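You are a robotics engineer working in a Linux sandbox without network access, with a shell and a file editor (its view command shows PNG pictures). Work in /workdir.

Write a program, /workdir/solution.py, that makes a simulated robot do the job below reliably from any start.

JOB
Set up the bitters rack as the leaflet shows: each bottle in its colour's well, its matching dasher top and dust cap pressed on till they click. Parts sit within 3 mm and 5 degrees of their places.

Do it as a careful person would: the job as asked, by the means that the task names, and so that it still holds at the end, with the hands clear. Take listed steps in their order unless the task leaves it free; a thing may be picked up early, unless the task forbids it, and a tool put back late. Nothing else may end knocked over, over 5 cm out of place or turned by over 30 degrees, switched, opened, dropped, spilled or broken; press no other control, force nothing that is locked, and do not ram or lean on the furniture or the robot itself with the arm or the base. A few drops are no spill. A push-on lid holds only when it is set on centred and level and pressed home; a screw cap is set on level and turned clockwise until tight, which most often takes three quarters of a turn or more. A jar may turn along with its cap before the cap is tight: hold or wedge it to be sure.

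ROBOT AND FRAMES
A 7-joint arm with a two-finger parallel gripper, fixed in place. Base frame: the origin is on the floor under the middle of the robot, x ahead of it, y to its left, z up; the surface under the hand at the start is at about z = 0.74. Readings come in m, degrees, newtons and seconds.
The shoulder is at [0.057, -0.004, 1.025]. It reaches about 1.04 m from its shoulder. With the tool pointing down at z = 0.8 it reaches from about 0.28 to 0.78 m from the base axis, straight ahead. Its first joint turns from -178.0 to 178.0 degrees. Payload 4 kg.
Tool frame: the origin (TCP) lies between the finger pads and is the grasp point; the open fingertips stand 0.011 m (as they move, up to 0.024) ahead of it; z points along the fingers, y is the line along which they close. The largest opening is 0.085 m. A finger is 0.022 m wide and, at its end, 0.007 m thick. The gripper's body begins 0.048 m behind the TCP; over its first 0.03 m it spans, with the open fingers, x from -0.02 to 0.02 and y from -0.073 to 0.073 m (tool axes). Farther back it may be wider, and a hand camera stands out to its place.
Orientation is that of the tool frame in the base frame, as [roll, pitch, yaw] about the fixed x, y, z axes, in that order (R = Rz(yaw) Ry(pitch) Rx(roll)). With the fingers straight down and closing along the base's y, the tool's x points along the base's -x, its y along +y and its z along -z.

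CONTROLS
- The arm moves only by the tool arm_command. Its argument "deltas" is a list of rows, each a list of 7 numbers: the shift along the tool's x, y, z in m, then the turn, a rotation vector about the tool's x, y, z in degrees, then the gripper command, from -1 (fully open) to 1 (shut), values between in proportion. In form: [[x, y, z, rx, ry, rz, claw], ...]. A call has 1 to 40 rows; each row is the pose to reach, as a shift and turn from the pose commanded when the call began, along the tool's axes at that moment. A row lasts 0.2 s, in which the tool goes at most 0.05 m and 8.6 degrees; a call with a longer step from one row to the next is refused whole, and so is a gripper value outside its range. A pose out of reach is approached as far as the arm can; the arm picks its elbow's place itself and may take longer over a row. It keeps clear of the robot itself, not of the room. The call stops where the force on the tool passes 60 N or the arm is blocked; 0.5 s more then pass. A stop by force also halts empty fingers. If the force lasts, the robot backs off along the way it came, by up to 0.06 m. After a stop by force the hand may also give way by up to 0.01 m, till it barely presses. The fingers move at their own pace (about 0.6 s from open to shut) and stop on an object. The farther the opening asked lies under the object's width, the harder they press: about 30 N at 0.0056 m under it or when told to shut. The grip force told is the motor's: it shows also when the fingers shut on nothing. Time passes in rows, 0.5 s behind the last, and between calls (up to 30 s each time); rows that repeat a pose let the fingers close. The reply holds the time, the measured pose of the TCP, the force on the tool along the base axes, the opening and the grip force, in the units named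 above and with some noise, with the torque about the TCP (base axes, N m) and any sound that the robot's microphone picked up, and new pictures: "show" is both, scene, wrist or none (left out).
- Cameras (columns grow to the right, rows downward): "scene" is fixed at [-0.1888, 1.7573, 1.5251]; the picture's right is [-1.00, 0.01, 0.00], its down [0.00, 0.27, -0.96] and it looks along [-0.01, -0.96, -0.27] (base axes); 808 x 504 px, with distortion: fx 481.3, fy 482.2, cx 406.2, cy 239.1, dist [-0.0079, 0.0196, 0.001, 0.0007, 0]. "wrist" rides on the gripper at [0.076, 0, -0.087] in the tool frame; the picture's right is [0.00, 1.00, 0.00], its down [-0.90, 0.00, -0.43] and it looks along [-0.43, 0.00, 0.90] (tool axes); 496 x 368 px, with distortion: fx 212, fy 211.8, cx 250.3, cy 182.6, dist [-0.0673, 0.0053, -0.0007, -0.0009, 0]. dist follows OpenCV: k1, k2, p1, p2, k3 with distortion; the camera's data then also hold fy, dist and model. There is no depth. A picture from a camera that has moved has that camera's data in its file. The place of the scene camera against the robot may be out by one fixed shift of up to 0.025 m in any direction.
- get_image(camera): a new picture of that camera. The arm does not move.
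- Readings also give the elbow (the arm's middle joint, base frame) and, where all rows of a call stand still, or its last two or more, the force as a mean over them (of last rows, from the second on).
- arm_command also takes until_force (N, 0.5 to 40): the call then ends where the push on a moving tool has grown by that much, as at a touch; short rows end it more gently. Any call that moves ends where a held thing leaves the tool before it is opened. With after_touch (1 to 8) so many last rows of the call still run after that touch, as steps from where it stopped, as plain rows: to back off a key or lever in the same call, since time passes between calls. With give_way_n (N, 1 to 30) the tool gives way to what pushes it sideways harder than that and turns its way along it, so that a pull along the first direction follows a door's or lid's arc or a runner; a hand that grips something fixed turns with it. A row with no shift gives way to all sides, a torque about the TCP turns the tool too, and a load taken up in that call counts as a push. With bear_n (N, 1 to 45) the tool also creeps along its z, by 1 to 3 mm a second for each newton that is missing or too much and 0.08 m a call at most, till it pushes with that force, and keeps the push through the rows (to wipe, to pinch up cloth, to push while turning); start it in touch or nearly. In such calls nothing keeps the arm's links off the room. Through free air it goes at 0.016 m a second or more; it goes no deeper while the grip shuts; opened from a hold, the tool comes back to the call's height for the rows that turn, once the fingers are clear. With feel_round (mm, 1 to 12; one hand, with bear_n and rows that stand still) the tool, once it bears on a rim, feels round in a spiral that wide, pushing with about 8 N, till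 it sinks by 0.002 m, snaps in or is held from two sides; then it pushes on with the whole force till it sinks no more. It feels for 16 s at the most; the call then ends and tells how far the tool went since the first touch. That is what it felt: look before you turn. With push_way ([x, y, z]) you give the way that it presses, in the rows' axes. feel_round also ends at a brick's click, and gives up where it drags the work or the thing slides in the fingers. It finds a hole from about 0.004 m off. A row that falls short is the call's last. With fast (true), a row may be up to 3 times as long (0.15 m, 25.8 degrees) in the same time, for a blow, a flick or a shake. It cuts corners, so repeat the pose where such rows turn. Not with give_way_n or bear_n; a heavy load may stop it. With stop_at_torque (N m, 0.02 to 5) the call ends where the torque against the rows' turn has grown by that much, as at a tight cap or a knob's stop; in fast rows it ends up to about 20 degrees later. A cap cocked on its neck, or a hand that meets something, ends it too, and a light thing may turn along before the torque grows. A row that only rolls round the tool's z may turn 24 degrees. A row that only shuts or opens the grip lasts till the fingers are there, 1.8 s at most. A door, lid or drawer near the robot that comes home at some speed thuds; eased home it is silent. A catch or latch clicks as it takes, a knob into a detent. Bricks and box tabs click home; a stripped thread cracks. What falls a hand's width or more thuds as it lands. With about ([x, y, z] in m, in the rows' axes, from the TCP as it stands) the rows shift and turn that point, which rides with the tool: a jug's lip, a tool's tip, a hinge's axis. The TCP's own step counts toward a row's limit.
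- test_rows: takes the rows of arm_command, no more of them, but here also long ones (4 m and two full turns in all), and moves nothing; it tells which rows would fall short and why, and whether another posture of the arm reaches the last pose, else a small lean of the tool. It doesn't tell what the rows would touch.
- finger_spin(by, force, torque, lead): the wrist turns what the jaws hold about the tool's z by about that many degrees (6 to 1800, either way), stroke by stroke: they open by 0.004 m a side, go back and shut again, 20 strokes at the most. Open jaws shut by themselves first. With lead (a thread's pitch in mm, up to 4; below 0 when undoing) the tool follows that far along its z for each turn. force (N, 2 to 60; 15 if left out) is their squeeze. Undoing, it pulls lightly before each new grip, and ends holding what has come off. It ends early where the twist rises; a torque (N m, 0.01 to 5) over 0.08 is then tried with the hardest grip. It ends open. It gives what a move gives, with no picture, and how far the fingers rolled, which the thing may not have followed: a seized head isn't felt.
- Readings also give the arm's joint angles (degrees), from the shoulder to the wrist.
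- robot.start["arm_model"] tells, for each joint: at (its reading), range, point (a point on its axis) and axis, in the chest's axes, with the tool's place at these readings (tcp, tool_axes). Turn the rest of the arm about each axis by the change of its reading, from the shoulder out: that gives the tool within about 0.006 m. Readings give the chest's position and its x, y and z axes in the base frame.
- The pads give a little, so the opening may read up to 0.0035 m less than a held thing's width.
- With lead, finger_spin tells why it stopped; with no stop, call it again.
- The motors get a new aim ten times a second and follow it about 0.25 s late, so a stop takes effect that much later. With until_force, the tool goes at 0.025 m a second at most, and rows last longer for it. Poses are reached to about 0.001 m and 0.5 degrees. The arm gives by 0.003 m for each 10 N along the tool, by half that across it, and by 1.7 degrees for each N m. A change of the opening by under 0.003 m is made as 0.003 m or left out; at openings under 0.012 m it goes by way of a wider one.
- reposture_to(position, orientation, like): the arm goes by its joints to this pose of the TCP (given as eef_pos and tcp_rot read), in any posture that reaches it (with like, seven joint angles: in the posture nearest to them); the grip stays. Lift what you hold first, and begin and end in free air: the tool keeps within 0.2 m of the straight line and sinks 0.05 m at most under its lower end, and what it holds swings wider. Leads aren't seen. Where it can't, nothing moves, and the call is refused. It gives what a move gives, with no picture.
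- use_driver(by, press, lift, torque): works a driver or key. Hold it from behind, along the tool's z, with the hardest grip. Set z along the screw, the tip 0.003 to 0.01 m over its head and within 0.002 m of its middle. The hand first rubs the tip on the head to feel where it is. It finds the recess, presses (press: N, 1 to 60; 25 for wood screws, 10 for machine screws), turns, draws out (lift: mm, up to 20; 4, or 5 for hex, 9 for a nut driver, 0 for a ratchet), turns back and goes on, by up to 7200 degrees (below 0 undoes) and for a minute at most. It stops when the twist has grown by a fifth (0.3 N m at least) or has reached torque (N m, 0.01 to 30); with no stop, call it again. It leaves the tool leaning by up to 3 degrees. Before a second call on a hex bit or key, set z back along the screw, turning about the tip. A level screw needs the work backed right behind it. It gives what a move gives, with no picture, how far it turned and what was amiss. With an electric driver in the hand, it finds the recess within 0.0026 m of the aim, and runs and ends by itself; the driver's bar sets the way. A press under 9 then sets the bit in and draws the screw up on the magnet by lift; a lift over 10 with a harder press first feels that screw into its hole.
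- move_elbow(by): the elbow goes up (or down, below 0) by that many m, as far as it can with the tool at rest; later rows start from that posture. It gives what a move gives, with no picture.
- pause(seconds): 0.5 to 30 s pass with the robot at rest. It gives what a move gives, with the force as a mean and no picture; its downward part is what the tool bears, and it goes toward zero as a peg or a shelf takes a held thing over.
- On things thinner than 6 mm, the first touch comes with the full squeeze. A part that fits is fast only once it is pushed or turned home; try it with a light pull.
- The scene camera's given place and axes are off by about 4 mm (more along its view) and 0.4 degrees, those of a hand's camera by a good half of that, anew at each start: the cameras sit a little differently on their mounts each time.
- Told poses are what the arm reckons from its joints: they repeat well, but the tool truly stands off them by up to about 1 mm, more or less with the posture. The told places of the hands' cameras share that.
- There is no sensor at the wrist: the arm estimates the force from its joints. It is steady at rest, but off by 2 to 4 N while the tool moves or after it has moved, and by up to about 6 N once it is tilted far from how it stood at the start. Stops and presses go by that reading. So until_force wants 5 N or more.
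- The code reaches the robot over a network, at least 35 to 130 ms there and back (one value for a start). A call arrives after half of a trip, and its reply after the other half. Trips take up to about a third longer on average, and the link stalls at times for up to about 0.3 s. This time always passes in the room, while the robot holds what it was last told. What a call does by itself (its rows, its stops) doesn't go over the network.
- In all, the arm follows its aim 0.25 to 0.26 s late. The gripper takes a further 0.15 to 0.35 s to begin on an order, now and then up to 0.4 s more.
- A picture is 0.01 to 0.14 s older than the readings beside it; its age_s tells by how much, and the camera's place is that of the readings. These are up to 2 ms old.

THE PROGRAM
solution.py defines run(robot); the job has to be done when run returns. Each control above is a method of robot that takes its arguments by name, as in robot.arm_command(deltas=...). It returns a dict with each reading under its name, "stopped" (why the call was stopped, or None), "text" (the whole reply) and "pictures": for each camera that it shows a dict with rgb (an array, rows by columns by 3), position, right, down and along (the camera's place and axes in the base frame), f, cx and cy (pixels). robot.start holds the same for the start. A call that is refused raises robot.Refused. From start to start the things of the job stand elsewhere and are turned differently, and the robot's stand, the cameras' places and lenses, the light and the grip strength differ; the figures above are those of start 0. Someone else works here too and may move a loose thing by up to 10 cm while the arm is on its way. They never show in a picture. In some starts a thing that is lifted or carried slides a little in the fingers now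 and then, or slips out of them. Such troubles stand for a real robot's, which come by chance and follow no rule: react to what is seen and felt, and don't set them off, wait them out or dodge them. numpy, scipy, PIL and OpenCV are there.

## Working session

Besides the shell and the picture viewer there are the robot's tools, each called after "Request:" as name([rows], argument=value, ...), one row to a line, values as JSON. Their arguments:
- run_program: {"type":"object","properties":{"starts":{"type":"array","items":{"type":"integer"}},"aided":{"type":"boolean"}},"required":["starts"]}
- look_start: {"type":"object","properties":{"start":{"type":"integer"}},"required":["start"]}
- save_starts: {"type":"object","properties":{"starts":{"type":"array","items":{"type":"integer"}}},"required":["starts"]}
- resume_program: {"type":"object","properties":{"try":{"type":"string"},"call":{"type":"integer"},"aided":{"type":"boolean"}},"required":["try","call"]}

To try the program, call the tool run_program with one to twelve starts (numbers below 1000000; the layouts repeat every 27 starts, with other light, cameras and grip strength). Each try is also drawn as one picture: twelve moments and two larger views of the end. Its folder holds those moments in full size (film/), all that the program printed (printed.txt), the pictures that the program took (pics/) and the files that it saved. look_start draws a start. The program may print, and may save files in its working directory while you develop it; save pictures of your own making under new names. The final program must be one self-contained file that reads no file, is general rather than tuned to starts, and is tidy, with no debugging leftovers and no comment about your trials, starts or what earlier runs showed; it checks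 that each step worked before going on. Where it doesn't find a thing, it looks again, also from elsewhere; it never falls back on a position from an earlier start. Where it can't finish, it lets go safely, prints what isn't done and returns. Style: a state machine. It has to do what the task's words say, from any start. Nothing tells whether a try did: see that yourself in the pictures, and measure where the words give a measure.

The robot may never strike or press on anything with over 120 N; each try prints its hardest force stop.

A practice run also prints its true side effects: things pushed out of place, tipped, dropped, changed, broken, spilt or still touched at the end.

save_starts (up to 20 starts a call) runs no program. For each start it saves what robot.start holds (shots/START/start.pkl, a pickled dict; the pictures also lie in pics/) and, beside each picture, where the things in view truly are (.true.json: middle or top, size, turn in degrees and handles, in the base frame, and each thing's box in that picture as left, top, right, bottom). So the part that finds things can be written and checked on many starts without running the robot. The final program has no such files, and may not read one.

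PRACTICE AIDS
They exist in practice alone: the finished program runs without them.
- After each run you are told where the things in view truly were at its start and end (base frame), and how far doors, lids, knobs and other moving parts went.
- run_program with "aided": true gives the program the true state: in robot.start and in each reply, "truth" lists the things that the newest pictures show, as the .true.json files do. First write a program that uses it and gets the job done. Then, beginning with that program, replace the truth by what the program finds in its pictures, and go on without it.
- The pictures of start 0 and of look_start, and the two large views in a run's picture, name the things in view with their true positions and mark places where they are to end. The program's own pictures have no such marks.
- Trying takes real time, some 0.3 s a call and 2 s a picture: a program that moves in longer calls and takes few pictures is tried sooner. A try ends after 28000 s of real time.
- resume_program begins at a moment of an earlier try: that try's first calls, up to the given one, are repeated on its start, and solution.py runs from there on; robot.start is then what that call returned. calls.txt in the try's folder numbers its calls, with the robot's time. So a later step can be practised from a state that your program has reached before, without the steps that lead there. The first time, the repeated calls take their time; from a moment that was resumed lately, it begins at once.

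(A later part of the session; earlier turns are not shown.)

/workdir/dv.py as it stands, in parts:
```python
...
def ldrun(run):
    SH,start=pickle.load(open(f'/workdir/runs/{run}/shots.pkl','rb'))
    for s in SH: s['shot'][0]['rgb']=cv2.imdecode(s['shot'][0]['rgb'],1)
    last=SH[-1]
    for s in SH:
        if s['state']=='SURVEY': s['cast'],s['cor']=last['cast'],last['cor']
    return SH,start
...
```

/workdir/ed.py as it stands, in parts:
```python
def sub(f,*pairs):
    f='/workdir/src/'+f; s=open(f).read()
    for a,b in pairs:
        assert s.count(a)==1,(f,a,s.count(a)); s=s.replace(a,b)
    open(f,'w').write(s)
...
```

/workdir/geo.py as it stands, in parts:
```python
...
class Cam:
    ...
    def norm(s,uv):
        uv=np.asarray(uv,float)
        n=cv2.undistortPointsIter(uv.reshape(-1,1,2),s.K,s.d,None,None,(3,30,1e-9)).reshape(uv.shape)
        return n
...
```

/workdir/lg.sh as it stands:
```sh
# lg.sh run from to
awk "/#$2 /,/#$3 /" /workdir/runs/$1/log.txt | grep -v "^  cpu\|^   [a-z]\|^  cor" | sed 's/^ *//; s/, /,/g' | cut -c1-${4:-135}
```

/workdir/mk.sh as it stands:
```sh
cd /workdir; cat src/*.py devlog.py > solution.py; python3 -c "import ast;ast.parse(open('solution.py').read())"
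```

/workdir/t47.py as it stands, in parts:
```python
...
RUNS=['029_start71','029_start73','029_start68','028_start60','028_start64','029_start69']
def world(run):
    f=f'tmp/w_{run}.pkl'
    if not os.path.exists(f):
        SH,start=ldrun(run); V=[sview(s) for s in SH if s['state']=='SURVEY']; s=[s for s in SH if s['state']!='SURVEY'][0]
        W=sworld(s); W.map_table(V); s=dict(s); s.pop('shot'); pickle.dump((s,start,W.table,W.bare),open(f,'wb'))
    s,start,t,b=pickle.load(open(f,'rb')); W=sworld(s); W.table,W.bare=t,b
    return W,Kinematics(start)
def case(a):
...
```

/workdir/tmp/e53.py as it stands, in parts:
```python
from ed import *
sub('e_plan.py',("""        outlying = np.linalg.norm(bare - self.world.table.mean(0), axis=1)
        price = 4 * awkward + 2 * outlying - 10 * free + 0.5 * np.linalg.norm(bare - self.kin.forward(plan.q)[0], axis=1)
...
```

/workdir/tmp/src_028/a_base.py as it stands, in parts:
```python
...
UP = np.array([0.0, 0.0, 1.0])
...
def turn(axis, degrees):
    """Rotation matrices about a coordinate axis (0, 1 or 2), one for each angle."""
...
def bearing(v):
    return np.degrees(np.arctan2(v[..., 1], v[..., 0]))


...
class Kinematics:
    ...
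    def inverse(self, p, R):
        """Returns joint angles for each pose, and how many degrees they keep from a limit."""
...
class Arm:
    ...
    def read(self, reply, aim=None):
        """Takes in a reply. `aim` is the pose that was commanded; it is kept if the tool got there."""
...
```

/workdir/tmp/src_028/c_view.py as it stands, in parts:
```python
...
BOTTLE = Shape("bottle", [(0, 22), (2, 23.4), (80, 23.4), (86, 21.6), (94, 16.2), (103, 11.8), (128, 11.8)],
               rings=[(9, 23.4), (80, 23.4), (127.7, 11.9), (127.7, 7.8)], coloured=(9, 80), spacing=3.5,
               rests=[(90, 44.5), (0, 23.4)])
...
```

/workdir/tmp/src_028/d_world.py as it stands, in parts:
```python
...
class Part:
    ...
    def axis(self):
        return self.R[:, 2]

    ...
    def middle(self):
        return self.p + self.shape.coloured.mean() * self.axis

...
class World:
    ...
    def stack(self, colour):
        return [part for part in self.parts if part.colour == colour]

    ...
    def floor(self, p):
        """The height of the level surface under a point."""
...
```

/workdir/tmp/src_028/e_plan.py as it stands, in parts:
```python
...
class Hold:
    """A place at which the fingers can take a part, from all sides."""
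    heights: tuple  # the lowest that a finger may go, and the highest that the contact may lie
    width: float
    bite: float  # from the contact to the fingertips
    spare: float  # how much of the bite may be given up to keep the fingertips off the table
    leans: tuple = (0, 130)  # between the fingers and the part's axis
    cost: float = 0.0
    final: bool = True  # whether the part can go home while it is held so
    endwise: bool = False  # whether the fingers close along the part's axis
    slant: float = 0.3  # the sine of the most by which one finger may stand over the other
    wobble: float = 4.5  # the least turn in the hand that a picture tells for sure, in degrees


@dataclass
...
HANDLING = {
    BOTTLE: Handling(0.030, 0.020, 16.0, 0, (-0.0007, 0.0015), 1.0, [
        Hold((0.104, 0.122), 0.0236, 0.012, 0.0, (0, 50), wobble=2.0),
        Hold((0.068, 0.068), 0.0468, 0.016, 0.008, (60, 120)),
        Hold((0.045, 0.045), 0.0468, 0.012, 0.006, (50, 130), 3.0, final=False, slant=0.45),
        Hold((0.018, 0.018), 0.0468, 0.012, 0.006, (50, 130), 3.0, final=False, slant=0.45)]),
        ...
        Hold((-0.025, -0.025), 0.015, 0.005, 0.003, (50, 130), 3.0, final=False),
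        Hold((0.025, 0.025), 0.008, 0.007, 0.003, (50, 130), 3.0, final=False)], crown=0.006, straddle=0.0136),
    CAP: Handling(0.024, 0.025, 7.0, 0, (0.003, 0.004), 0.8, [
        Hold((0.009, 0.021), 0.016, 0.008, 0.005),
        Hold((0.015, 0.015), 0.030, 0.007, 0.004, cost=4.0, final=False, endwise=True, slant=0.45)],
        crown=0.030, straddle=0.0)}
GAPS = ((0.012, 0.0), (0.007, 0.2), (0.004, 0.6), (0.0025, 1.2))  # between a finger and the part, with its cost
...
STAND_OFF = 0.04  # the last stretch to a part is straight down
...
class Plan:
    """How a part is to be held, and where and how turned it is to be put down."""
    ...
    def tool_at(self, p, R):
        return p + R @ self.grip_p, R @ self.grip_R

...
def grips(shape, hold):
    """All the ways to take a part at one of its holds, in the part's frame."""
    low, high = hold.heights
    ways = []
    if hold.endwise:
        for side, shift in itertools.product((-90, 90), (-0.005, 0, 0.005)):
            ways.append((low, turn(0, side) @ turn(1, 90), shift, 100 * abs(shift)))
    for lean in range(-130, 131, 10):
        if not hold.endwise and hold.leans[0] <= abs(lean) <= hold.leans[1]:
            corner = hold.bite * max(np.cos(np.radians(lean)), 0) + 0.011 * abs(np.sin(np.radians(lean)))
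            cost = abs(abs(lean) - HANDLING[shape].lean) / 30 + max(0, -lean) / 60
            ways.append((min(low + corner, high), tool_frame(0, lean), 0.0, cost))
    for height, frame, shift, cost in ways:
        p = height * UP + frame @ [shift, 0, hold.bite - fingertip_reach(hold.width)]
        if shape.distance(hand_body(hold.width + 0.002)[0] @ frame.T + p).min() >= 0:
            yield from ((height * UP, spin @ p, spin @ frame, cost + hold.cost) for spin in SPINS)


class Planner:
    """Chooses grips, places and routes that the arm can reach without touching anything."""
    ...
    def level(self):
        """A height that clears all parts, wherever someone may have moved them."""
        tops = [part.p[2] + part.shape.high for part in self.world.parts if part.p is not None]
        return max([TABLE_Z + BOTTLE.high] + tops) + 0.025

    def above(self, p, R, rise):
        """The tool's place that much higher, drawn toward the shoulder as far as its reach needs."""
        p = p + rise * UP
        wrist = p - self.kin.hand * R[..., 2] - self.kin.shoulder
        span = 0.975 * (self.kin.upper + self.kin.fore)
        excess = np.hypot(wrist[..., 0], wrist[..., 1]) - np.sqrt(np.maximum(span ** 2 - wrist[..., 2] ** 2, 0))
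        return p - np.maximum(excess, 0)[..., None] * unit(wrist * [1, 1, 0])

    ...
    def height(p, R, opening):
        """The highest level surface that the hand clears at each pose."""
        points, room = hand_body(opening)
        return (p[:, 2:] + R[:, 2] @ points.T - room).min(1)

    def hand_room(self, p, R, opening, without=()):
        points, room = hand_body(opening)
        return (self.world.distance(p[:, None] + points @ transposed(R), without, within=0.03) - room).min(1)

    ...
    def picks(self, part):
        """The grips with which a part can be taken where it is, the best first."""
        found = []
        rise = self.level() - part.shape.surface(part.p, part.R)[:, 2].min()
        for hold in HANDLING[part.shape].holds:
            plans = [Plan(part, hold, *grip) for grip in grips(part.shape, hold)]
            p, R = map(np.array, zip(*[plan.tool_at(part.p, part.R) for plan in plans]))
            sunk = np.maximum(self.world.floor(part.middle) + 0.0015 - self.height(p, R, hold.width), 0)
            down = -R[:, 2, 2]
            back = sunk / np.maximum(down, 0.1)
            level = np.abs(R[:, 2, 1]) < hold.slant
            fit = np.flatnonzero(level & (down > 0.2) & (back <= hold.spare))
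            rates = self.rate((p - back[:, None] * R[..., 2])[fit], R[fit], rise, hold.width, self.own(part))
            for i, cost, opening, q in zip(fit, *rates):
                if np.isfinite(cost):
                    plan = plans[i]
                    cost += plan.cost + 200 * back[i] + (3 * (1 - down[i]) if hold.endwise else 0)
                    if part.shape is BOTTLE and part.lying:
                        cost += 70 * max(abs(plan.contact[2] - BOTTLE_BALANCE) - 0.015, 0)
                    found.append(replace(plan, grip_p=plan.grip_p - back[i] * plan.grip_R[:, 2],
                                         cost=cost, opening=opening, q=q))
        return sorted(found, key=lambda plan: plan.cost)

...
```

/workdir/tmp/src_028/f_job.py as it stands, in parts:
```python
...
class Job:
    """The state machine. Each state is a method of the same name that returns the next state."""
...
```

```bash
cd /workdir; cat > tmp/e54.py <<'E'
from ed import *
sub('e_plan.py',
("""    wobble: float = 4.5  # the least turn in the hand that a picture tells for sure, in degrees
""","""    wobble: float = 4.5  # the least turn in the hand that a picture tells for sure, in degrees
    skews: tuple = ()  # turns of the hand about its fingers: a makeshift for a part that lies against a wall
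"""),
("""        Hold((0.025, 0.025), 0.008, 0.007, 0.003, (50, 130), 3.0, final=False)], crown=0.006, straddle=0.0136),
""","""        Hold((0.025, 0.025), 0.008, 0.007, 0.003, (50, 130), 3.0, final=False),
        Hold((0.0, 0.0), 0.019, -0.0082, 0.0, cost=4.0, final=False, endwise=True, slant=0.45, skews=(-22, -11, 11, 22))],
        crown=0.006, straddle=0.0136),
"""),
("""        Hold((0.015, 0.015), 0.030, 0.007, 0.004, cost=4.0, final=False, endwise=True, slant=0.45)],
""","""        Hold((0.015, 0.015), 0.030, 0.007, 0.004, cost=4.0, final=False, endwise=True, slant=0.45),
        Hold((0.015, 0.015), 0.034, 0.007, 0.004, cost=5.0, final=False, endwise=True, skews=(-24, -12, 12, 24)),
        Hold((0.006, 0.006), 0.028, 0.007, 0.004, (70, 110), 5.0, final=False, skews=(-30, -15, 0, 15, 30)),
        Hold((0.023, 0.023), 0.028, 0.007, 0.004, (70, 110), 5.0, final=False, skews=(-30, -15, 0, 15, 30))],
"""),
("""    for height, frame, shift, cost in ways:
""","""    for (height, square, shift, cost), skew in itertools.product(ways, hold.skews or [0]):
        frame, cost = square @ turn(2, skew), cost + abs(skew) / 30
"""),
("""        for hold in HANDLING[part.shape].holds:
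            plans =""","""        for hold in HANDLING[part.shape].holds:
            if hold.skews and found:
                break
            plans ="""))
E
python3 -c "exec(open('tmp/e54.py').read())"; time python3 t47.py 60 "[(1,0),(1,1),(2,1)]" v
```

```text
top empty 0 / 60 {0.012: 44, 0.008: 4, 0.026: 10, 0.015: 1, 0.019: 1} cpu 1.3
   []
top full 2 / 60 {0.012: 43, 0.008: 4, 0.026: 8, None: 2, 0.019: 3} cpu 1.8
   [('rack', [0.053, 0.072], -3, -0.0, 29), ('rack', [0.054, -0.072], -8, 0.0, 11)]
cap full 18 / 60 {None: 18, 0.034: 21, 0.028: 7, 0.03: 9, 0.016: 5} cpu 1.4
   [('block', [-0.064, 0.031], -8, -0.3, 28), ('block', [0.072, -0.092], -62, 2.5, 41), ('rack', [-0.06, 0.011], -64, 2.8, 27), ('rack', [-0.057, -0.064], -37, 1.6, 2), ('rack', [-0.052, 0.08], 28, -0.2, 54), ('rack', [-0.051, 0.095], 2, 2.8, 38), ('rack', [-0.05, 0.042], -1, 1.4, 52), ('rack', [-0.05, 0.049], 8, 0.9, 20), ('rack', [0.048, 0.072], -3, -0.0, 29), ('rack', [0.05, -0.095], 11, -0.2, 35), ('rack', [0.05, -0.072], -8, 0.0, 11), ('rack', [0.05, -0.042], -3, 1.5, 24), ('rack', [0.052, 0.011], -24, -0.1, 53), ('rack', [0.052, 0.133], 6, 2.3, 0), ('rack', [0.056, -0.118], -48, -0.5, 25), ('rack', [0.056, -0.11], 45, 1.8, 49), ('rack', [0.056, -0.034], -44, 0.2, 59), ('rack', [0.058, 0.11], 37, 2.9, 47)]
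real	2m26.074s
user	4m28.379s
sys	0m4.715s
```

```bash
cd /workdir; cat > t48.py <<'E'
exec(open('t47.py').read().split("if __name__")[0])
_pl=Planner.plan
def dbg(self,part):
    W=self.world; print('part',part.middle.round(3),part.axis.round(2),'picks',len(self.picks(part)))
    rise=self.level()-0.74
    for hold in HANDLING[part.shape].holds:
        plans=[Plan(part,hold,*g) for g in grips(part.shape,hold)]
        p,R=map(np.array,zip(*[pl.tool_at(part.p,part.R) for pl in plans]))
        sunk=np.maximum(W.floor(part.middle)+0.0015-self.height(p,R,hold.width),0); down=-R[:,2,2]; back=sunk/np.maximum(down,.1)
        fit=np.flatnonzero((np.abs(R[:,2,1])<hold.slant)&(down>.2)&(back<=hold.spare))
        if not len(fit): print(hold.width,'none fit'); continue
        p=(p-back[:,None]*R[...,2])[fit]; R=R[fit]
        room=self.hand_room(p,R,hold.width+0.005,[part]); over=self.hand_room(p+0.04*UP,R,hold.width+0.02,[part])
        col=np.stack([p,p+STAND_OFF*UP,self.above(p,R,rise)]); q,sl=self.kin.inverse(col,np.stack([R]*3))
        o=np.argsort(-np.minimum(room,over))[:3]
        print(hold.width,len(fit),[(round(room[i]*1e3,1),round(over[i]*1e3,1),int(sl[:,i].min()),int(np.ptp(q[:,i],axis=0).max()),q[0,i].astype(int).tolist()[3:]) for i in o])
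    return None
Planner.plan=dbg
for s in eval(sys.argv[2]): case((int(sys.argv[1]),1,s))
E
python3 t48.py 2 "[38,52,20,27,2,28]"; python3 -c "
exec(open('t47.py').read().split('if __name__')[0]); W,k=world(RUNS[0]); print(k.low,k.high)"
```

```text
part [0.579 0.006 0.748] [ 0.04 -1.    0.  ] picks 0
0.016 10 [(np.float64(-12.9), np.float64(-7.6), 35, 24, [99, 0, 29, 92]), (np.float64(-12.9), np.float64(-7.6), 35, 24, [99, 0, 29, -87]), (np.float64(-13.7), np.float64(-4.8), 40, 21, [89, -14, 44, 108])]
0.03 38 [(np.float64(2.2), np.float64(7.7), -3, 24, [100, 0, 28, -178]), (np.float64(-1.2), np.float64(9.7), -2, 25, [109, -1, 14, -176]), (np.float64(-2.8), np.float64(6.7), -3, 24, [99, 0, 29, -178])]
0.034 80 [(np.float64(-1.4), np.float64(8.4), 8, 24, [100, 0, 28, -166]), (np.float64(-1.9), np.float64(8.4), 5, 24, [100, 0, 28, 169]), (np.float64(-4.6), np.float64(4.5), 17, 24, [100, 0, 28, 157])]
0.028 38 [(np.float64(-15.9), np.float64(-8.4), 35, 24, [99, 0, 29, 90]), (np.float64(-15.9), np.float64(-8.4), 35, 24, [99, 0, 29, -89]), (np.float64(-16.0), np.float64(-7.4), 35, 24, [99, 0, 29, 75])]
0.028 38 [(np.float64(-15.2), np.float64(-5.7), 35, 24, [99, 0, 29, 92]), (np.float64(-15.2), np.float64(-5.7), 35, 24, [99, 0, 29, -87]), (np.float64(-16.6), np.float64(-4.2), 35, 24, [99, 0, 29, -102])]
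part [ 0.631 -0.047  0.748] [0.02 1.   0.  ] picks 0
0.016 10 [(np.float64(-15.0), np.float64(-8.8), 41, 22, [87, 0, 36, -86]), (np.float64(-15.0), np.float64(-8.8), 41, 22, [87, 0, 36, 93]), (np.float64(-18.5), np.float64(-7.5), 45, 20, [78, 13, 50, -101])]
0.03 38 [(np.float64(0.5), np.float64(7.3), -1, 22, [88, 0, 35, -175]), (np.float64(-2.4), np.float64(9.3), 0, 23, [97, -2, 21, -173]), (np.float64(-4.1), np.float64(11.4), -4, 28, [126, 6, -40, 179])]
0.034 80 [(np.float64(-1.7), np.float64(8.4), 11, 22, [88, 0, 35, -163]), (np.float64(-2.6), np.float64(8.2), 2, 22, [88, 0, 35, 172]), (np.float64(-5.1), np.float64(-0.3), 10, 21, [79, 0, 48, -164])]
0.028 38 [(np.float64(-16.1), np.float64(-8.4), 41, 22, [87, 0, 36, -84]), (np.float64(-16.1), np.float64(-8.4), 41, 22, [87, 0, 36, 95]), (np.float64(-17.1), np.float64(-9.5), 46, 20, [78, 13, 49, 110])]
0.028 38 [(np.float64(-16.5), np.float64(-9.3), 41, 22, [87, 0, 36, -86]), (np.float64(-16.5), np.float64(-9.3), 41, 22, [87, 0, 36, 93]), (np.float64(-17.3), np.float64(-11.8), 44, 20, [76, -12, 52, -103])]
part [ 0.579 -0.04   0.748] [ 0.14 -0.99  0.  ] picks 0
0.016 10 [(np.float64(-14.0), np.float64(-7.6), 39, 22, [92, 15, 40, 84]), (np.float64(-14.5), np.float64(-7.6), 39, 22, [92, 15, 40, -95]), (np.float64(-17.8), np.float64(-12.1), 35, 23, [98, -3, 30, -73])]
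0.03 38 [(np.float64(-1.0), np.float64(6.7), 9, 24, [100, -3, 29, -163]), (np.float64(-4.4), np.float64(8.1), 13, 25, [108, -13, 15, -152]), (np.float64(-4.8), np.float64(0.4), 7, 22, [91, 0, 41, -167])]
0.034 80 [(np.float64(2.2), np.float64(8.7), -2, 24, [100, -3, 29, -175]), (np.float64(-2.7), np.float64(7.0), -2, 23, [98, -3, 29, -175]), (np.float64(-2.8), np.float64(8.8), 2, 24, [100, -3, 29, 172])]
0.028 38 [(np.float64(-15.3), np.float64(-5.7), 35, 24, [99, -3, 29, 104]), (np.float64(-15.3), np.float64(-5.7), 35, 24, [99, -3, 29, -75]), (np.float64(-16.1), np.float64(-2.6), 35, 24, [99, -3, 29, -60])]
0.028 38 [(np.float64(-17.0), np.float64(-6.3), 39, 22, [92, 15, 40, 115]), (np.float64(-17.0), np.float64(-6.3), 39, 22, [92, 15, 40, -64]), (np.float64(-17.3), np.float64(-2.3), 34, 23, [100, 19, 28, 110])]
part [0.621 0.022 0.748] [-0.89 -0.45  0.  ] picks 0
0.016 10 [(np.float64(-1.1), np.float64(7.6), 25, 22, [94, -8, 30, -145]), (np.float64(-1.6), np.float64(8.3), 8, 21, [85, 9, 42, -166]), (np.float64(-2.0), np.float64(4.3), 19, 21, [82, 0, 46, -155])]
0.03 38 [(np.float64(-8.1), np.float64(0.0), 45, 19, [92, 63, 52, 39]), (np.float64(-8.1), np.float64(0.0), 34, 19, [92, 63, 52, -140]), (np.float64(-9.7), np.float64(-4.8), 42, 18, [91, 46, 42, -119])]
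0.034 80 [(np.float64(-5.0), np.float64(-0.0), 42, 21, [85, 9, 42, 127]), (np.float64(-6.2), np.float64(-3.5), 37, 21, [81, 0, 46, 137]), (np.float64(-8.9), np.float64(-4.0), 43, 21, [84, 9, 43, 127])]
0.028 38 [(np.float64(-1.2), np.float64(6.7), -4, 357, [91, -8, 32, -176]), (np.float64(-3.1), np.float64(8.3), 3, 23, [94, 5, 26, 168]), (np.float64(-4.2), np.float64(6.1), 9, 22, [91, -8, 32, -161])]
0.028 38 [(np.float64(-0.5), np.float64(14.6), -4, 357, [86, 9, 42, 178]), (np.float64(-0.6), np.float64(4.8), 38, 23, [94, -8, 30, -130]), (np.float64(-0.9), np.float64(9.5), 8, 21, [86, 9, 42, -166])]
part [ 0.573 -0.154  0.748] [-0.6 -0.8  0. ] picks 0
0.016 10 [(np.float64(-4.1), np.float64(5.9), 37, 23, [95, 4, 32, -114]), (np.float64(-7.1), np.float64(-4.2), 41, 22, [87, 0, 43, -109]), (np.float64(-7.1), np.float64(-3.5), 39, 22, [91, -15, 39, -91])]
0.03 38 [(np.float64(-4.6), np.float64(1.0), 18, 23, [96, 4, 31, 154]), (np.float64(-6.6), np.float64(-3.1), 15, 22, [88, 0, 43, 159]), (np.float64(-6.9), np.float64(2.3), 24, 24, [104, 18, 19, 139])]
0.034 80 [(np.float64(-0.4), np.float64(7.3), -4, 358, [96, 4, 31, 178]), (np.float64(-3.0), np.float64(6.4), 6, 23, [96, 4, 31, 166]), (np.float64(-5.3), np.float64(6.3), -4, 358, [95, 4, 32, 178])]
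0.028 38 [(np.float64(-7.9), np.float64(2.2), 35, 23, [98, -16, 27, -121]), (np.float64(-8.3), np.float64(-2.7), 40, 22, [90, -15, 40, -123]), (np.float64(-10.1), np.float64(-2.7), 40, 22, [90, -15, 40, 56])]
0.028 38 [(np.float64(-3.5), np.float64(0.9), 37, 23, [96, 4, 32, -129]), (np.float64(-3.6), np.float64(-3.0), 39, 22, [91, -15, 39, -106]), (np.float64(-7.0), np.float64(2.2), 37, 23, [96, 4, 32, -114])]
part [ 0.487 -0.327  0.748] [0.16 0.99 0.  ] picks 0
0.016 10 [(np.float64(-7.9), np.float64(0.8), 42, 22, [87, 0, 44, -62]), (np.float64(-7.9), np.float64(0.8), 42, 22, [87, 0, 44, 117]), (np.float64(-8.7), np.float64(0.6), 40, 21, [78, 3, 55, -66])]
0.03 38 [(np.float64(-0.6), np.float64(18.3), 37, 23, [95, -6, 33, 35]), (np.float64(-0.6), np.float64(18.3), 27, 23, [95, -6, 33, -144]), (np.float64(-0.9), np.float64(17.6), 23, 22, [87, 0, 43, -151])]
0.034 80 [(np.float64(0.9), np.float64(22.0), 37, 23, [95, -6, 33, 48]), (np.float64(0.9), np.float64(22.0), 37, 23, [95, -6, 33, -131]), (np.float64(0.8), np.float64(22.0), 35, 22, [87, 0, 43, -139])]
0.028 38 [(np.float64(-8.2), np.float64(-3.3), 42, 22, [85, 0, 44, -45]), (np.float64(-8.2), np.float64(-2.9), 42, 22, [85, 0, 44, -60]), (np.float64(-8.2), np.float64(-3.3), 40, 22, [85, 0, 44, 134])]
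0.028 38 [(np.float64(-8.4), np.float64(-0.3), 37, 23, [95, -6, 33, -70]), (np.float64(-8.4), np.float64(0.2), 37, 23, [95, -6, 33, -40]), (np.float64(-8.4), np.float64(-0.3), 37, 23, [95, -6, 33, 109])]
[-175.   -6. -175.    2. -175. -117. -175.] [175. 126. 175. 145. 175. 117. 175.]
```

```bash
cd /workdir; cat > tmp/e55.py <<'E'
from ed import *
sub('e_plan.py',
("""        Hold((0.0, 0.0), 0.019, -0.0082, 0.0, cost=4.0, final=False, endwise=True, slant=0.45, skews=(-22, -11, 11, 22))],
        crown=0.006, straddle=0.0136),
""","""        Hold((0.0, 0.0), 0.019, -0.0082, 0.0, cost=4.0, final=False, endwise=True, slant=0.45, skew=22)],
        crown=0.006, straddle=0.0136),
"""),
("""    skews: tuple = ()  # turns of the hand about its fingers: a makeshift for a part that lies against a wall
""","""    skew: float = 0.0  # how far the fingers may close out of square: a makeshift for a part against a wall
"""),
("endwise=True, skews=(-24, -12, 12, 24)),","endwise=True, skew=24),"),
("""        Hold((0.006, 0.006), 0.028, 0.007, 0.004, (70, 110), 5.0, final=False, skews=(-30, -15, 0, 15, 30)),
        Hold((0.023, 0.023), 0.028, 0.007, 0.004, (70, 110), 5.0, final=False, skews=(-30, -15, 0, 15, 30))],
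""","""        Hold((0.005, 0.005), 0.028, 0.007, 0.004, (70, 110), 5.0, final=False, skew=30),
        Hold((0.024, 0.024), 0.028, 0.007, 0.004, (70, 110), 5.0, final=False, skew=30)],
"""),
("""        for side, shift in itertools.product((-90, 90), (-0.005, 0, 0.005)):
""","""        aside = 0.0075 if hold.skew else 0.005
        for side, shift in itertools.product((-90, 90), (-aside, 0, aside)):
"""),
("""    for (height, square, shift, cost), skew in itertools.product(ways, hold.skews or [0]):
""","""    for (height, square, shift, cost), skew in itertools.product(ways, np.unique(hold.skew * np.linspace(-1, 1, 5))):
"""),
("            if hold.skews and found:","            if hold.skew and found:"))
E
python3 -c "exec(open('tmp/e55.py').read())"; awk 'length>120{print FILENAME": "FNR}' src/*.py; time python3 t47.py 60 "[(1,1),(2,1)]" v; python3 t47.py 200 "[(1,0)]" v; cat stress.py
```

```text
top full 0 / 60 {0.012: 43, 0.008: 4, 0.026: 8, 0.019: 5} cpu 2.4
   []
cap full 15 / 60 {None: 15, 0.034: 24, 0.028: 7, 0.03: 9, 0.016: 5} cpu 1.8
   [('block', [0.072, -0.092], -62, 2.5, 41), ('rack', [-0.06, 0.011], -64, 2.8, 27), ('rack', [-0.057, -0.064], -37, 1.6, 2), ('rack', [-0.052, 0.08], 28, -0.2, 54), ('rack', [-0.051, 0.095], 2, 2.8, 38), ('rack', [-0.05, 0.042], -1, 1.4, 52), ('rack', [0.048, 0.072], -3, -0.0, 29), ('rack', [0.05, -0.095], 11, -0.2, 35), ('rack', [0.05, -0.072], -8, 0.0, 11), ('rack', [0.052, 0.011], -24, -0.1, 53), ('rack', [0.052, 0.133], 6, 2.3, 0), ('rack', [0.056, -0.118], -48, -0.5, 25), ('rack', [0.056, -0.11], 45, 1.8, 49), ('rack', [0.056, -0.034], -44, 0.2, 59), ('rack', [0.058, 0.11], 37, 2.9, 47)]
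top empty 2 / 200 {0.012: 151, 0.008: 9, 0.026: 32, 0.015: 4, 0.019: 2, None: 2} cpu 1.4
   [('rack', [-0.056, -0.072], 8, 1.9, 90), ('rack', [-0.055, -0.004], -16, 0.8, 78)]

# ======================= practice only: drops parts on purpose
_RND=np.random.default_rng(); _DROPPED=set(); _PD={'bottle':0.6,'dasher top':0.4,'dust cap':0.5}
def _drop(arm):
    _DROPPED.add(_ST['job'].plan.part); _ST['ev'].append(f"D{str(_ST['job'].plan.part).split()[0][0]}{_ST['job'].plan.part.shape.name[-3]}@{_ST['n']}"); arm.holding=False; arm.grip(arm.width+0.012); raise Slip
_carry=Job.carry
def _carry3(self):
    arm,part=self.arm,self.plan.part; _ST['job']=self
    if part not in _DROPPED and _RND.random()<_PD[part.shape.name]:
        high=self.aloft(arm.p,arm.R); p=arm.p+_RND.uniform(0.2,1)*(high-arm.p); R=arm.R
        if _RND.random()<0.4:
            self.rise(); to=self.plan.tool_at(self.hover() if self.plan.spot is None else self.plan.spot,self.plan.goal_R)[0]
            p=arm.p+_RND.uniform(0,0.5)*(to-arm.p)*[1,1,0]; R=arm.R@turn(0,_RND.normal()*3)@turn(1,_RND.normal()*6); p=self.aloft(p,R)
        arm.line(p,R,pace=0.025); _drop(arm)
    return _carry(self)
Job.carry=_carry3
real	2m15.277s
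user	4m3.472s
sys	0m9.453s
```

```bash
cd /workdir; cat > stress2.py <<'E'

# ======================= practice only: forces the makeshift holds
_PD.update({'bottle':0.0,'dasher top':0.0,'dust cap':1.0})
_FORCED={}; _picks=Planner.picks
def _picks2(self,part):
    H=HANDLING[part.shape]
    if part.shape is BOTTLE or not part.lying or _FORCED.get(part)=='done': return _picks(self,part)
    keep=H.holds; mk=[h for h in keep if h.skew]; k=_FORCED.setdefault(part,int(_RND.integers(1000))); H.holds=[mk[k%len(mk)]]
    try: found=_picks(self,part)
    finally: H.holds=keep
    if not found: return _picks(self,part)
    def skew(pl): return np.degrees(np.arcsin(abs(pl.grip_R[2,1]))) if not pl.hold.endwise else np.degrees(np.arccos(abs(pl.grip_R[2,1])))
    sel=[pl for pl in found if skew(pl)>0.8*pl.hold.skew] or found
    if k%2: sel=[pl for pl in sel if abs((pl.grip_p-pl.contact)@pl.grip_R[:,0])>0.004] or sel
    return [replace(pl,cost=pl.cost-8) for pl in sel]
Planner.picks=_picks2
_grasp=Job.grasp
def _grasp3(self):
    pl=self.plan; nxt=_grasp(self)
    if pl.hold.skew:
        _FORCED[pl.part]='done'; _ST['ev'].append(f"SK{pl.part.shape.name[-3]}{pl.hold.width*1e3:.0f}s{abs((pl.grip_p-pl.contact)@pl.grip_R[:,0])*1e3:.0f}w{self.arm.width*1e3:.0f}@{_ST['n']}")
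    return nxt
Job.grasp=_grasp3
E
sh mk.sh
```

```text
(no output)
```

Request:
run_program(starts=[71])

```text
start 71: the program ran to its end; ended at 766 s after 354 calls; force stops 0; side effects: none; picture: runs/030_start71/film.png
truly, at the start (base frame, m): bitters bottle middle [0.591, 0.021, 0.804], turned -50.0 degrees; bitters bottle middle [0.591, 0.493, 0.804], turned -135.0 degrees; bitters bottle middle [0.588, 0.405, 0.804], turned -47.0 degrees; bitters bottle middle [0.586, 0.234, 0.804], turned -16.0 degrees; dasher top middle [0.471, 0.061, 0.756], turned -67.0 degrees; dust cap middle [0.652, -0.244, 0.777], turned -87.0 degrees; dust cap middle [0.655, -0.292, 0.777], turned -87.0 degrees; dasher top middle [0.539, -0.182, 0.753], turned 123.0 degrees; dust cap middle [0.658, -0.339, 0.777], turned -87.0 degrees; dasher top middle [0.49, -0.288, 0.753], turned -97.0 degrees; dust cap middle [0.65, -0.196, 0.777], turned -87.0 degrees
truly, at the end (base frame, m): bitters bottle middle [0.681, 0.171, 0.814], turned -50.0 degrees; bitters bottle middle [0.68, 0.096, 0.814], turned 161.0 degrees; bitters bottle middle [0.68, 0.023, 0.814], turned -107.0 degrees; bitters bottle middle [0.681, -0.051, 0.814], turned -16.0 degrees; dasher top middle [0.681, 0.171, 0.888], turned 176.0 degrees; dust cap middle [0.681, 0.171, 0.905], turned -67.0 degrees; dasher top middle [0.68, 0.096, 0.888], turned 115.0 degrees; dust cap middle [0.68, 0.096, 0.905], turned -87.0 degrees; dasher top middle [0.68, 0.023, 0.888], turned 30.0 degrees; dust cap middle [0.68, 0.023, 0.905], turned -87.0 degrees; dasher top middle [0.681, -0.051, 0.888], turned -154.0 degrees; dust cap middle [0.681, -0.051, 0.905], turned -89.0 degrees
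The rack is set up.
cpu 148 aside greenT; APPROACH>CHOOSE@30; aside greenT; refused@163; refused@204
```

```bash
cd /workdir; grep -v "^    #" runs/030_start71/log.txt | grep -n "plan green dasher\|LOSE" | cut -c1-150; cat src/*.py devlog.py stress.py stress2.py > solution.py
```

```text
30:  plan green dasher top cost 4.9 beta -90 w 0.012 open 0.020 spot [0.46, 0.2, 0.753]
38:  plan green dasher top cost 6.6 beta -90 w 0.012 open 0.017 spot [0.46, 0.2, 0.753]
253:  LOSE yellow dasher top [0.541, -0.186, 0.936]
307:  plan green dasher top cost 0.8 beta 70 w 0.026 open 0.050 spot None
```

Request:
run_program(starts=[7,11,22], aided=true)

```text
start 7: the program ran to its end; ended at 1149 s after 505 calls; force stops 0; side effects: none; picture: runs/031_start7/film.png
truly, at the start (base frame, m): bitters bottle middle [0.581, 0.084, 0.804], turned -101.0 degrees; bitters bottle middle [0.583, 0.195, 0.804], turned -167.0 degrees; bitters bottle middle [0.401, -0.152, 0.804], turned -18.0 degrees; bitters bottle middle [0.379, -0.057, 0.804], turned 163.0 degrees; dasher top middle [0.745, -0.077, 0.756], turned -95.0 degrees; dust cap middle [0.576, -0.463, 0.777], turned -101.0 degrees; dasher top middle [0.509, -0.333, 0.753], turned 20.0 degrees; dust cap middle [0.567, -0.51, 0.777], turned -101.0 degrees; dasher top middle [0.652, -0.351, 0.753], turned 44.0 degrees; dust cap middle [0.558, -0.557, 0.777], turned -101.0 degrees; dasher top middle [0.346, -0.539, 0.753], turned -171.0 degrees; dust cap middle [0.585, -0.415, 0.777], turned -101.0 degrees
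truly, at the end (base frame, m): bitters bottle middle [0.63, -0.029, 0.814], turned -102.0 degrees; bitters bottle middle [0.63, -0.104, 0.814], turned 133.0 degrees; bitters bottle middle [0.629, -0.178, 0.814], turned -18.0 degrees; bitters bottle middle [0.63, -0.251, 0.814], turned 104.0 degrees; dasher top middle [0.63, -0.029, 0.888], turned 125.0 degrees; dust cap middle [0.63, -0.029, 0.905], turned -90.0 degrees; dasher top middle [0.63, -0.104, 0.888], turned -153.0 degrees; dust cap middle [0.63, -0.104, 0.905], turned -42.0 degrees; dasher top middle [0.629, -0.178, 0.888], turned 82.0 degrees; dust cap middle [0.629, -0.178, 0.905], turned -91.0 degrees; dasher top middle [0.63, -0.251, 0.888], turned 143.0 degrees; dust cap middle [0.63, -0.251, 0.905], turned 89.0 degrees
The rack is set up.
cpu 259 aside yellowT; SKt19s0w0@35; aside orangeT; SKt19s0w0@50; aside greenT; SKt19s8w12@139; aside purpleT; SKt19s7w12@157; refused@230; Dpc@292; Doc@306; Dgc@323; Dyc@340; APPROACH>CHOOSE@349; aside yellowC; SKc28s0w16@407; aside purpleC; SKc28s0w16@456; APPROACH>CHOOSE@471

start 11: the program ran to its end; ended at 1162 s after 521 calls; force stops 0; side effects: none; picture: runs/031_start11/film.png
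truly, at the start (base frame, m): bitters bottle middle [0.825, 0.226, 0.804], turned -153.0 degrees; bitters bottle middle [0.566, 0.099, 0.804], turned 99.0 degrees; bitters bottle middle [0.637, 0.342, 0.804], turned -1.0 degrees; bitters bottle middle [0.387, 0.316, 0.804], turned 8.0 degrees; dasher top middle [0.575, -0.397, 0.756], turned -136.0 degrees; dust cap middle [0.575, -0.191, 0.777], turned -106.0 degrees; dasher top middle [0.455, -0.02, 0.753], turned -36.0 degrees; dust cap middle [0.562, -0.237, 0.777], turned -106.0 degrees; dasher top middle [0.54, -0.03, 0.753], turned -131.0 degrees; dust cap middle [0.549, -0.283, 0.777], turned -106.0 degrees; dasher top middle [0.465, -0.313, 0.753], turned 52.0 degrees; dust cap middle [0.588, -0.144, 0.777], turned -106.0 degrees; drying block middle [0.598, -0.222, 0.756], turned -106.0 degrees
truly, at the end (base frame, m): bitters bottle middle [0.63, 0.17, 0.814], turned 177.0 degrees; bitters bottle middle [0.63, 0.097, 0.814], turned 100.0 degrees; bitters bottle middle [0.63, 0.022, 0.814], turned -1.0 degrees; bitters bottle middle [0.63, -0.051, 0.814], turned -81.0 degrees; dasher top middle [0.63, 0.17, 0.888], turned 112.0 degrees; dust cap middle [0.63, 0.17, 0.905], turned -106.0 degrees; dasher top middle [0.63, 0.097, 0.888], turned -173.0 degrees; dust cap middle [0.63, 0.097, 0.905], turned -110.0 degrees; dasher top middle [0.63, 0.022, 0.888], turned 180.0 degrees; dust cap middle [0.63, 0.022, 0.905], turned -161.0 degrees; dasher top middle [0.63, -0.051, 0.888], turned -103.0 degrees; dust cap middle [0.63, -0.051, 0.905], turned -105.0 degrees; drying block middle [0.588, -0.217, 0.756], turned -103.0 degrees
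The rack is set up.
cpu 271 aside yellowT; SKt19s8w12@35; aside greenT; SKt19s0w12@133; aside purpleT; SKt19s0w12@150; aside orangeT; SKt19s7w12@168; lose greenT in APPROACH; APPROACH>CHOOSE@273; Dpc@318; Dyc@340; Dgc@375; Doc@391; aside yellowC; SKc28s0w16@477

start 22: the program ran to its end; ended at 1292 s after 559 calls; force stops 0; side effects: none; picture: runs/031_start22/film.png
truly, at the start (base frame, m): bitters bottle middle [0.508, -0.015, 0.804], turned 1.0 degrees; bitters bottle middle [0.886, 0.05, 0.804], turned -110.0 degrees; bitters bottle middle [0.59, 0.18, 0.804], turned -93.0 degrees; bitters bottle middle [0.389, 0.116, 0.804], turned 157.0 degrees; dasher top middle [0.573, -0.218, 0.756], turned -160.0 degrees; dust cap middle [0.62, -0.403, 0.777], turned -72.0 degrees; dasher top middle [0.421, -0.273, 0.753], turned -136.0 degrees; dasher top middle [0.516, -0.315, 0.753], turned 125.0 degrees; dust cap middle [0.605, -0.358, 0.777], turned -72.0 degrees
truly, at the end (base frame, m): bitters bottle middle [0.68, 0.02, 0.814], turned 4.0 degrees; bitters bottle middle [0.68, -0.054, 0.814], turned -94.0 degrees; bitters bottle middle [0.68, -0.127, 0.814], turned -92.0 degrees; bitters bottle middle [0.68, -0.201, 0.814], turned 161.0 degrees; dasher top middle [0.68, 0.02, 0.888], turned 90.0 degrees; dust cap middle [0.68, 0.02, 0.905], turned -91.0 degrees; dasher top middle [0.68, -0.054, 0.888], turned -61.0 degrees; dust cap middle [0.68, -0.054, 0.905], turned 26.0 degrees; dasher top middle [0.68, -0.127, 0.888], turned 152.0 degrees; dust cap middle [0.68, -0.127, 0.905], turned -62.0 degrees; dasher top middle [0.68, -0.201, 0.888], turned -135.0 degrees; dust cap middle [0.68, -0.201, 0.905], turned -45.0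 degrees; drying block middle [0.602, -0.316, 0.756], turned -72.0 degrees
The rack is set up.
cpu 276 aside orangeT; SKt19s8w0@35; aside yellowT; SKt19s0w12@127; aside greenT; SKt19s0w12@144; aside purpleT; SKt19s7w12@159; Dpc@288; Doc@304; Dgc@320; Dyc@341; APPROACH>CHOOSE@351; aside purpleC; SKc34s1w7@384; lose greenC in SEARCH; aside orangeC; SKc28s0w16@398; aside purpleC; aside greenC; aside greenC; APPROACH>CHOOSE@507; aside greenC; SKc28s0w16@516
```

```bash
cd /workdir; cat > t49.py <<'E'
exec(open('dv.py').read())
for run in sys.argv[1:]:
    SH,start=ldrun(run); last=None; print(run,SH[-1]['fix'][1][0].round(3),bearing(SH[-1]['fix'][1][1][:,0]).round(1))
    for i,s in enumerate(SH):
        for t in s['truth'] or []:
            if t['name']=='drying block':
                c=np.array(t['centre'])
                if last is None or np.linalg.norm(c-last)>0.002: print('  shot',i,'call',s['n'],s['state'],c,t.get('turn'),'prev seen',None if last is None else n); last=c
                n=s['n']
E
python3 t49.py 031_start11 031_start22 031_start7
```

```text
031_start11 [ 0.599 -0.222  0.762] -15.4
  shot 1 call 6 SURVEY [ 0.598 -0.222  0.756] None prev seen None
  shot 98 call 503 ALIGN [ 0.588 -0.217  0.756] None prev seen 474
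031_start22 [ 0.657 -0.417  0.762] 18.0
  shot 3 call 10 SURVEY [ 0.655 -0.417  0.756] None prev seen None
  shot 76 call 389 SEARCH [ 0.602 -0.316  0.756] None prev seen 381
031_start7 [ 0.602 -0.492  0.762] -10.6
  shot 3 call 10 SURVEY [ 0.601 -0.492  0.756] None prev seen None
```

```bash
cd /workdir; sh lg.sh 031_start22 370 392 190; echo; sh lg.sh 031_start11 468 503 190
```

```text
#370 t847.6 p[0.6801,-0.1244,0.9462] w0.0 F[0.0,0.5,3.4] q[-5,37,1,77,16,50,-48] STOP:8: the force on the tool changed by {'heard': 'snap'}
#371 t848.6 p[0.6768,-0.1239,0.9547] w0.0 F[1.1,1.2,0.2] q[-5,36,1,77,16,51,-48]  
#372 t849.7 p[0.6769,-0.1239,0.9548] w0.0399 F[1.2,1.3,0.4] q[-5,36,1,77,16,51,-48]  
VERIFY yellow dust cap
#373 t850.7 p[0.677,-0.1229,0.9649] w0.0399 F[0.0,0.6,1.0] q[-5,36,1,76,16,53,-48]  
#374 t851.5 p[0.6769,-0.123,0.9645] w0.0399 F[-0.2,0.4,1.1] q[-5,36,1,76,16,53,-48]  
shot 73
fit dust cap d[-0.4,0.4,0.0] a0.0 e0.66 m0.29 err[0.3,0.1,0.0] tilt 0.0/0
CHOOSE 
plan purple dust cap cost 2.4 beta -90 w 0.034 open 0.058 spot [0.518,-0.125,0.748]
APPROACH purple dust cap
#375 t854.9 p[0.6777,-0.1227,0.9691] w0.0399 F[0.6,1.5,1.0] q[-5,35,1,75,16,54,-47]  
#376 t856.0 p[0.6777,-0.1227,0.9691] w0.0581 F[0.5,1.4,1.1] q[-5,35,1,75,16,54,-47]  
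route n25 sag -0.007 room 0.022
#377 t862.5 p[0.6022,-0.3369,0.9646] w0.0581 F[2.0,-0.2,-0.5] q[-32,50,-1,43,1,86,64]  
#378 t863.4 p[0.6022,-0.3368,0.9648] w0.0581 F[1.9,0.1,-0.4] q[-32,50,-1,43,1,86,64]  
#379 t864.2 p[0.6022,-0.3368,0.9648] w0.0581 F[1.9,0.1,-0.3] q[-32,50,-1,43,1,86,64]  
shot 74
observe True d[0.3,-0.6,0.0] a0.5 err[0.5,-1.1,0.0] tilt 90.0/91
#380 t871.8 p[0.6023,-0.3379,0.8272] w0.0581 F[1.1,0.5,1.3] q[-33,56,-2,57,2,67,64]  
#381 t872.6 p[0.6023,-0.3379,0.8272] w0.0581 F[1.0,0.6,1.1] q[-33,56,-2,57,2,67,64]  
shot 75
observe True d[-0.1,-0.8,0.0] a0.1 err[0.4,-1.9,0.0] tilt 90.0/91
GRASP purple dust cap
#382 t874.4 p[0.6025,-0.3391,0.8272] w0.0581 F[1.3,1.4,0.2] q[-33,56,-2,57,2,67,64]  
#383 t877.0 p[0.6022,-0.3388,0.7865] w0.0581 F[1.5,-1.6,1.9] q[-33,59,-2,59,2,62,64]  
#384 t878.7 p[0.6029,-0.3408,0.7886] w0.0069 F[2.1,-1.6,2.2] q[-33,59,-2,58,2,63,65]  
CARRY purple dust cap
#385 t880.8 p[0.6026,-0.3395,0.9702] w0.0 F[1.7,0.3,-0.3] q[-33,51,-2,41,2,88,65] STOP:9: the held thing left the tool; th 
RECOVER purple dust cap
#386 t882.1 p[0.6027,-0.3396,0.9701] w0.0587 F[1.1,-0.8,0.5] q[-33,51,-2,41,2,88,65]  
LOSE purple dust cap [0.603,-0.34,0.97]
#387 t884.2 p[0.6026,-0.3396,0.97] w0.0587 F[1.1,-0.6,0.4] q[-33,51,-2,41,2,88,65]  
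CHOOSE 
SEARCH 
#388 t885.4 p[0.6026,-0.3396,0.97] w0.0851 F[1.1,-0.7,0.4] q[-33,51,-2,41,2,88,65]  
#389 t886.1 p[0.6026,-0.3396,0.97] w0.0851 F[1.1,-0.7,0.5] q[-33,51,-2,41,2,88,65]  
shot 76
LOSE green dust cap [0.707,-0.46,0.77]
CHOOSE 
plan orange dust cap cost 4.4 beta 78 w 0.028 open 0.052 spot [0.505,-0.142,0.748]
APPROACH orange dust cap
#390 t890.6 p[0.6026,-0.3396,0.97] w0.0525 F[1.1,-0.7,0.4] q[-33,51,-2,41,2,88,65]  
route n25 sag 0.000 room 0.045
#391 t893.4 p[0.44,-0.2477,0.9687] w0.0525 F[2.4,-0.4,1.1] q[-26,26,0,88,12,70,60]  
#392 t894.4 p[0.4401,-0.2479,0.9683] w0.0525 F[2.4,-0.3,1.2] q[-26,26,0,88,12,70,60]  

#468 t1052.7 p[0.6307,0.1701,0.9679] w0.04 F[-0.1,0.0,-2.2] q[16,43,-1,57,1,80,13]  
#469 t1053.8 p[0.6305,0.1711,0.968] w0.0521 F[0.2,0.0,-2.3] q[16,43,-1,57,1,80,13]  
route n25 sag -0.002 room 0.024
#470 t1059.0 p[0.5534,-0.1993,0.9682] w0.0521 F[1.2,3.1,-1.6] q[-31,34,-2,76,-12,71,99]  
#471 t1059.9 p[0.5535,-0.1991,0.9681] w0.0521 F[1.3,3.1,-1.6] q[-31,34,-2,76,-12,71,99]  
#472 t1060.7 p[0.5535,-0.1991,0.9681] w0.0521 F[1.2,3.1,-1.6] q[-31,34,-2,76,-12,71,99]  
shot 93
observe True d[-0.9,0.7,0.0] a0.7 err[-0.6,0.9,0.0] tilt 90.0/90
#473 t1068.4 p[0.5523,-0.1989,0.8291] w0.0521 F[0.2,1.1,0.8] q[-31,43,-3,86,-13,52,105]  
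#474 t1069.1 p[0.5524,-0.199,0.8293] w0.0521 F[0.2,1.1,0.9] q[-31,43,-3,86,-13,52,105]  
shot 94
observe True d[0.6,-1.1,0.0] a4.1 err[-1.0,-0.3,0.0] tilt 90.0/90
GRASP yellow dust cap
#475 t1071.1 p[0.5516,-0.2003,0.8297] w0.0521 F[-0.1,1.3,0.4] q[-32,44,-4,85,-12,53,108]  
#476 t1073.7 p[0.551,-0.2005,0.7896] w0.0521 F[-0.5,1.7,2.4] q[-32,47,-4,87,-12,48,109]  
#477 t1075.2 p[0.5535,-0.2017,0.7923] w0.016 F[1.9,0.0,4.1] q[-32,47,-4,87,-12,47,109]  
CARRY yellow dust cap
#478 t1077.5 p[0.5529,-0.2005,0.9727] w0.016 F[0.2,3.5,-1.7] q[-31,34,-3,74,-11,73,104]  
route n25 sag 0.000 room 0.043
#479 t1080.5 p[0.4735,0.219,0.975] w0.016 F[0.2,-0.2,0.0] q[18,26,-2,87,-12,69,112]  
#480 t1081.4 p[0.4738,0.2195,0.975] w0.016 F[0.5,0.1,-0.2] q[18,26,-2,87,-12,69,111]  
SET_DOWN yellow dust cap
#481 t1082.4 p[0.4738,0.2195,0.975] w0.016 F[0.5,0.1,-0.2] q[18,26,-2,87,-12,69,111]  
#482 t1090.7 p[0.4739,0.2191,0.7904] w0.016 F[0.6,3.5,0.6] q[17,42,-4,100,-15,41,118]  
#483 t1092.5 p[0.4739,0.2189,0.7698] w0.016 F[-2.4,2.3,1.6] q[16,44,-5,100,-15,38,119] STOP:6: the force on the tool changed by 
#484 t1093.6 p[0.4739,0.219,0.7698] w0.0521 F[-2.4,2.3,1.6] q[16,44,-5,100,-15,38,119]  
#485 t1095.0 p[0.474,0.2191,0.8102] w0.0521 F[0.3,0.7,-1.0] q[16,40,-5,99,-14,44,117]  
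#486 t1095.7 p[0.4739,0.2191,0.81] w0.0521 F[0.2,0.7,-1.0] q[16,40,-5,99,-14,44,117]  
shot 95
observe True d[-4.0,-4.6,0.0] a30.5 err[0.7,-0.8,0.0] tilt 90.0/90
CHOOSE 
plan yellow dust cap cost 4.6 beta 80 w 0.016 open 0.040 spot None
APPROACH yellow dust cap
#487 t1099.4 p[0.4736,0.2196,0.9689] w0.0521 F[0.6,2.3,-0.9] q[17,27,-3,88,-12,68,111]  
#488 t1100.5 p[0.4737,0.2196,0.9688] w0.04 F[0.6,2.3,-0.8] q[17,27,-3,88,-12,68,111]  
#489 t1102.1 p[0.475,0.2298,0.9692] w0.04 F[-0.1,0.1,0.0] q[37,26,3,88,10,66,87]  
#490 t1102.8 p[0.475,0.2297,0.9693] w0.04 F[-0.1,0.1,0.0] q[37,26,3,88,10,66,87]  
shot 96
observe True d[-1.4,1.1,0.0] a0.0 err[-0.7,0.4,0.0] tilt 90.0/90
#491 t1111.3 p[0.4739,0.2303,0.8067] w0.04 F[-0.4,-1.8,0.1] q[38,39,4,100,12,41,82]  
#492 t1112.1 p[0.474,0.2304,0.807] w0.04 F[-0.4,-1.8,0.1] q[38,39,4,100,12,41,82]  
shot 97
observe True d[1.1,-0.4,0.0] a1.3 err[0.1,-0.2,0.0] tilt 90.0/90
GRASP yellow dust cap
#493 t1114.0 p[0.4741,0.2292,0.8083] w0.04 F[-0.1,-1.1,-1.7] q[38,39,4,101,12,41,83]  
#494 t1116.5 p[0.4739,0.2293,0.7668] w0.04 F[0.6,1.1,0.9] q[38,44,4,102,13,35,82]  
#495 t1117.9 p[0.4741,0.2296,0.7679] w0.016 F[0.0,1.0,0.6] q[38,43,4,102,13,35,82]  
CARRY yellow dust cap
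#496 t1120.4 p[0.4737,0.2305,0.9731] w0.016 F[0.2,2.0,-1.2] q[37,26,2,88,10,66,88]  
route n29 sag -0.005 room 0.032
#497 t1121.7 p[0.4746,0.229,1.0139] w0.016 F[0.3,0.0,-1.2] q[36,24,1,83,10,73,89]  
#498 t1126.0 p[0.6168,0.3993,0.9893] w0.016 F[-2.4,2.9,-0.9] q[33,30,-1,97,-26,8,51]  
#499 t1130.8 p[0.6122,0.0314,1.0102] w0.016 F[0.1,-0.3,-1.2] q[33,36,0,127,-66,-72,16]  
#500 t1131.9 p[0.6122,0.0313,0.9704] w0.016 F[-1.2,1.0,-2.3] q[33,43,1,127,-64,-75,9]  
#501 t1132.8 p[0.6122,0.0313,0.9708] w0.016 F[-1.2,1.0,-2.1] q[33,42,1,127,-64,-74,9]  
ALIGN yellow dust cap
#502 t1134.0 p[0.6124,0.0314,0.9637] w0.016 F[-1.6,1.5,-2.0] q[33,44,1,127,-64,-75,8]  
#503 t1134.7 p[0.6123,0.0314,0.9638] w0.016 F[-1.6,1.4,-2.0] q[33,44,1,127,-64,-75,8]  
```

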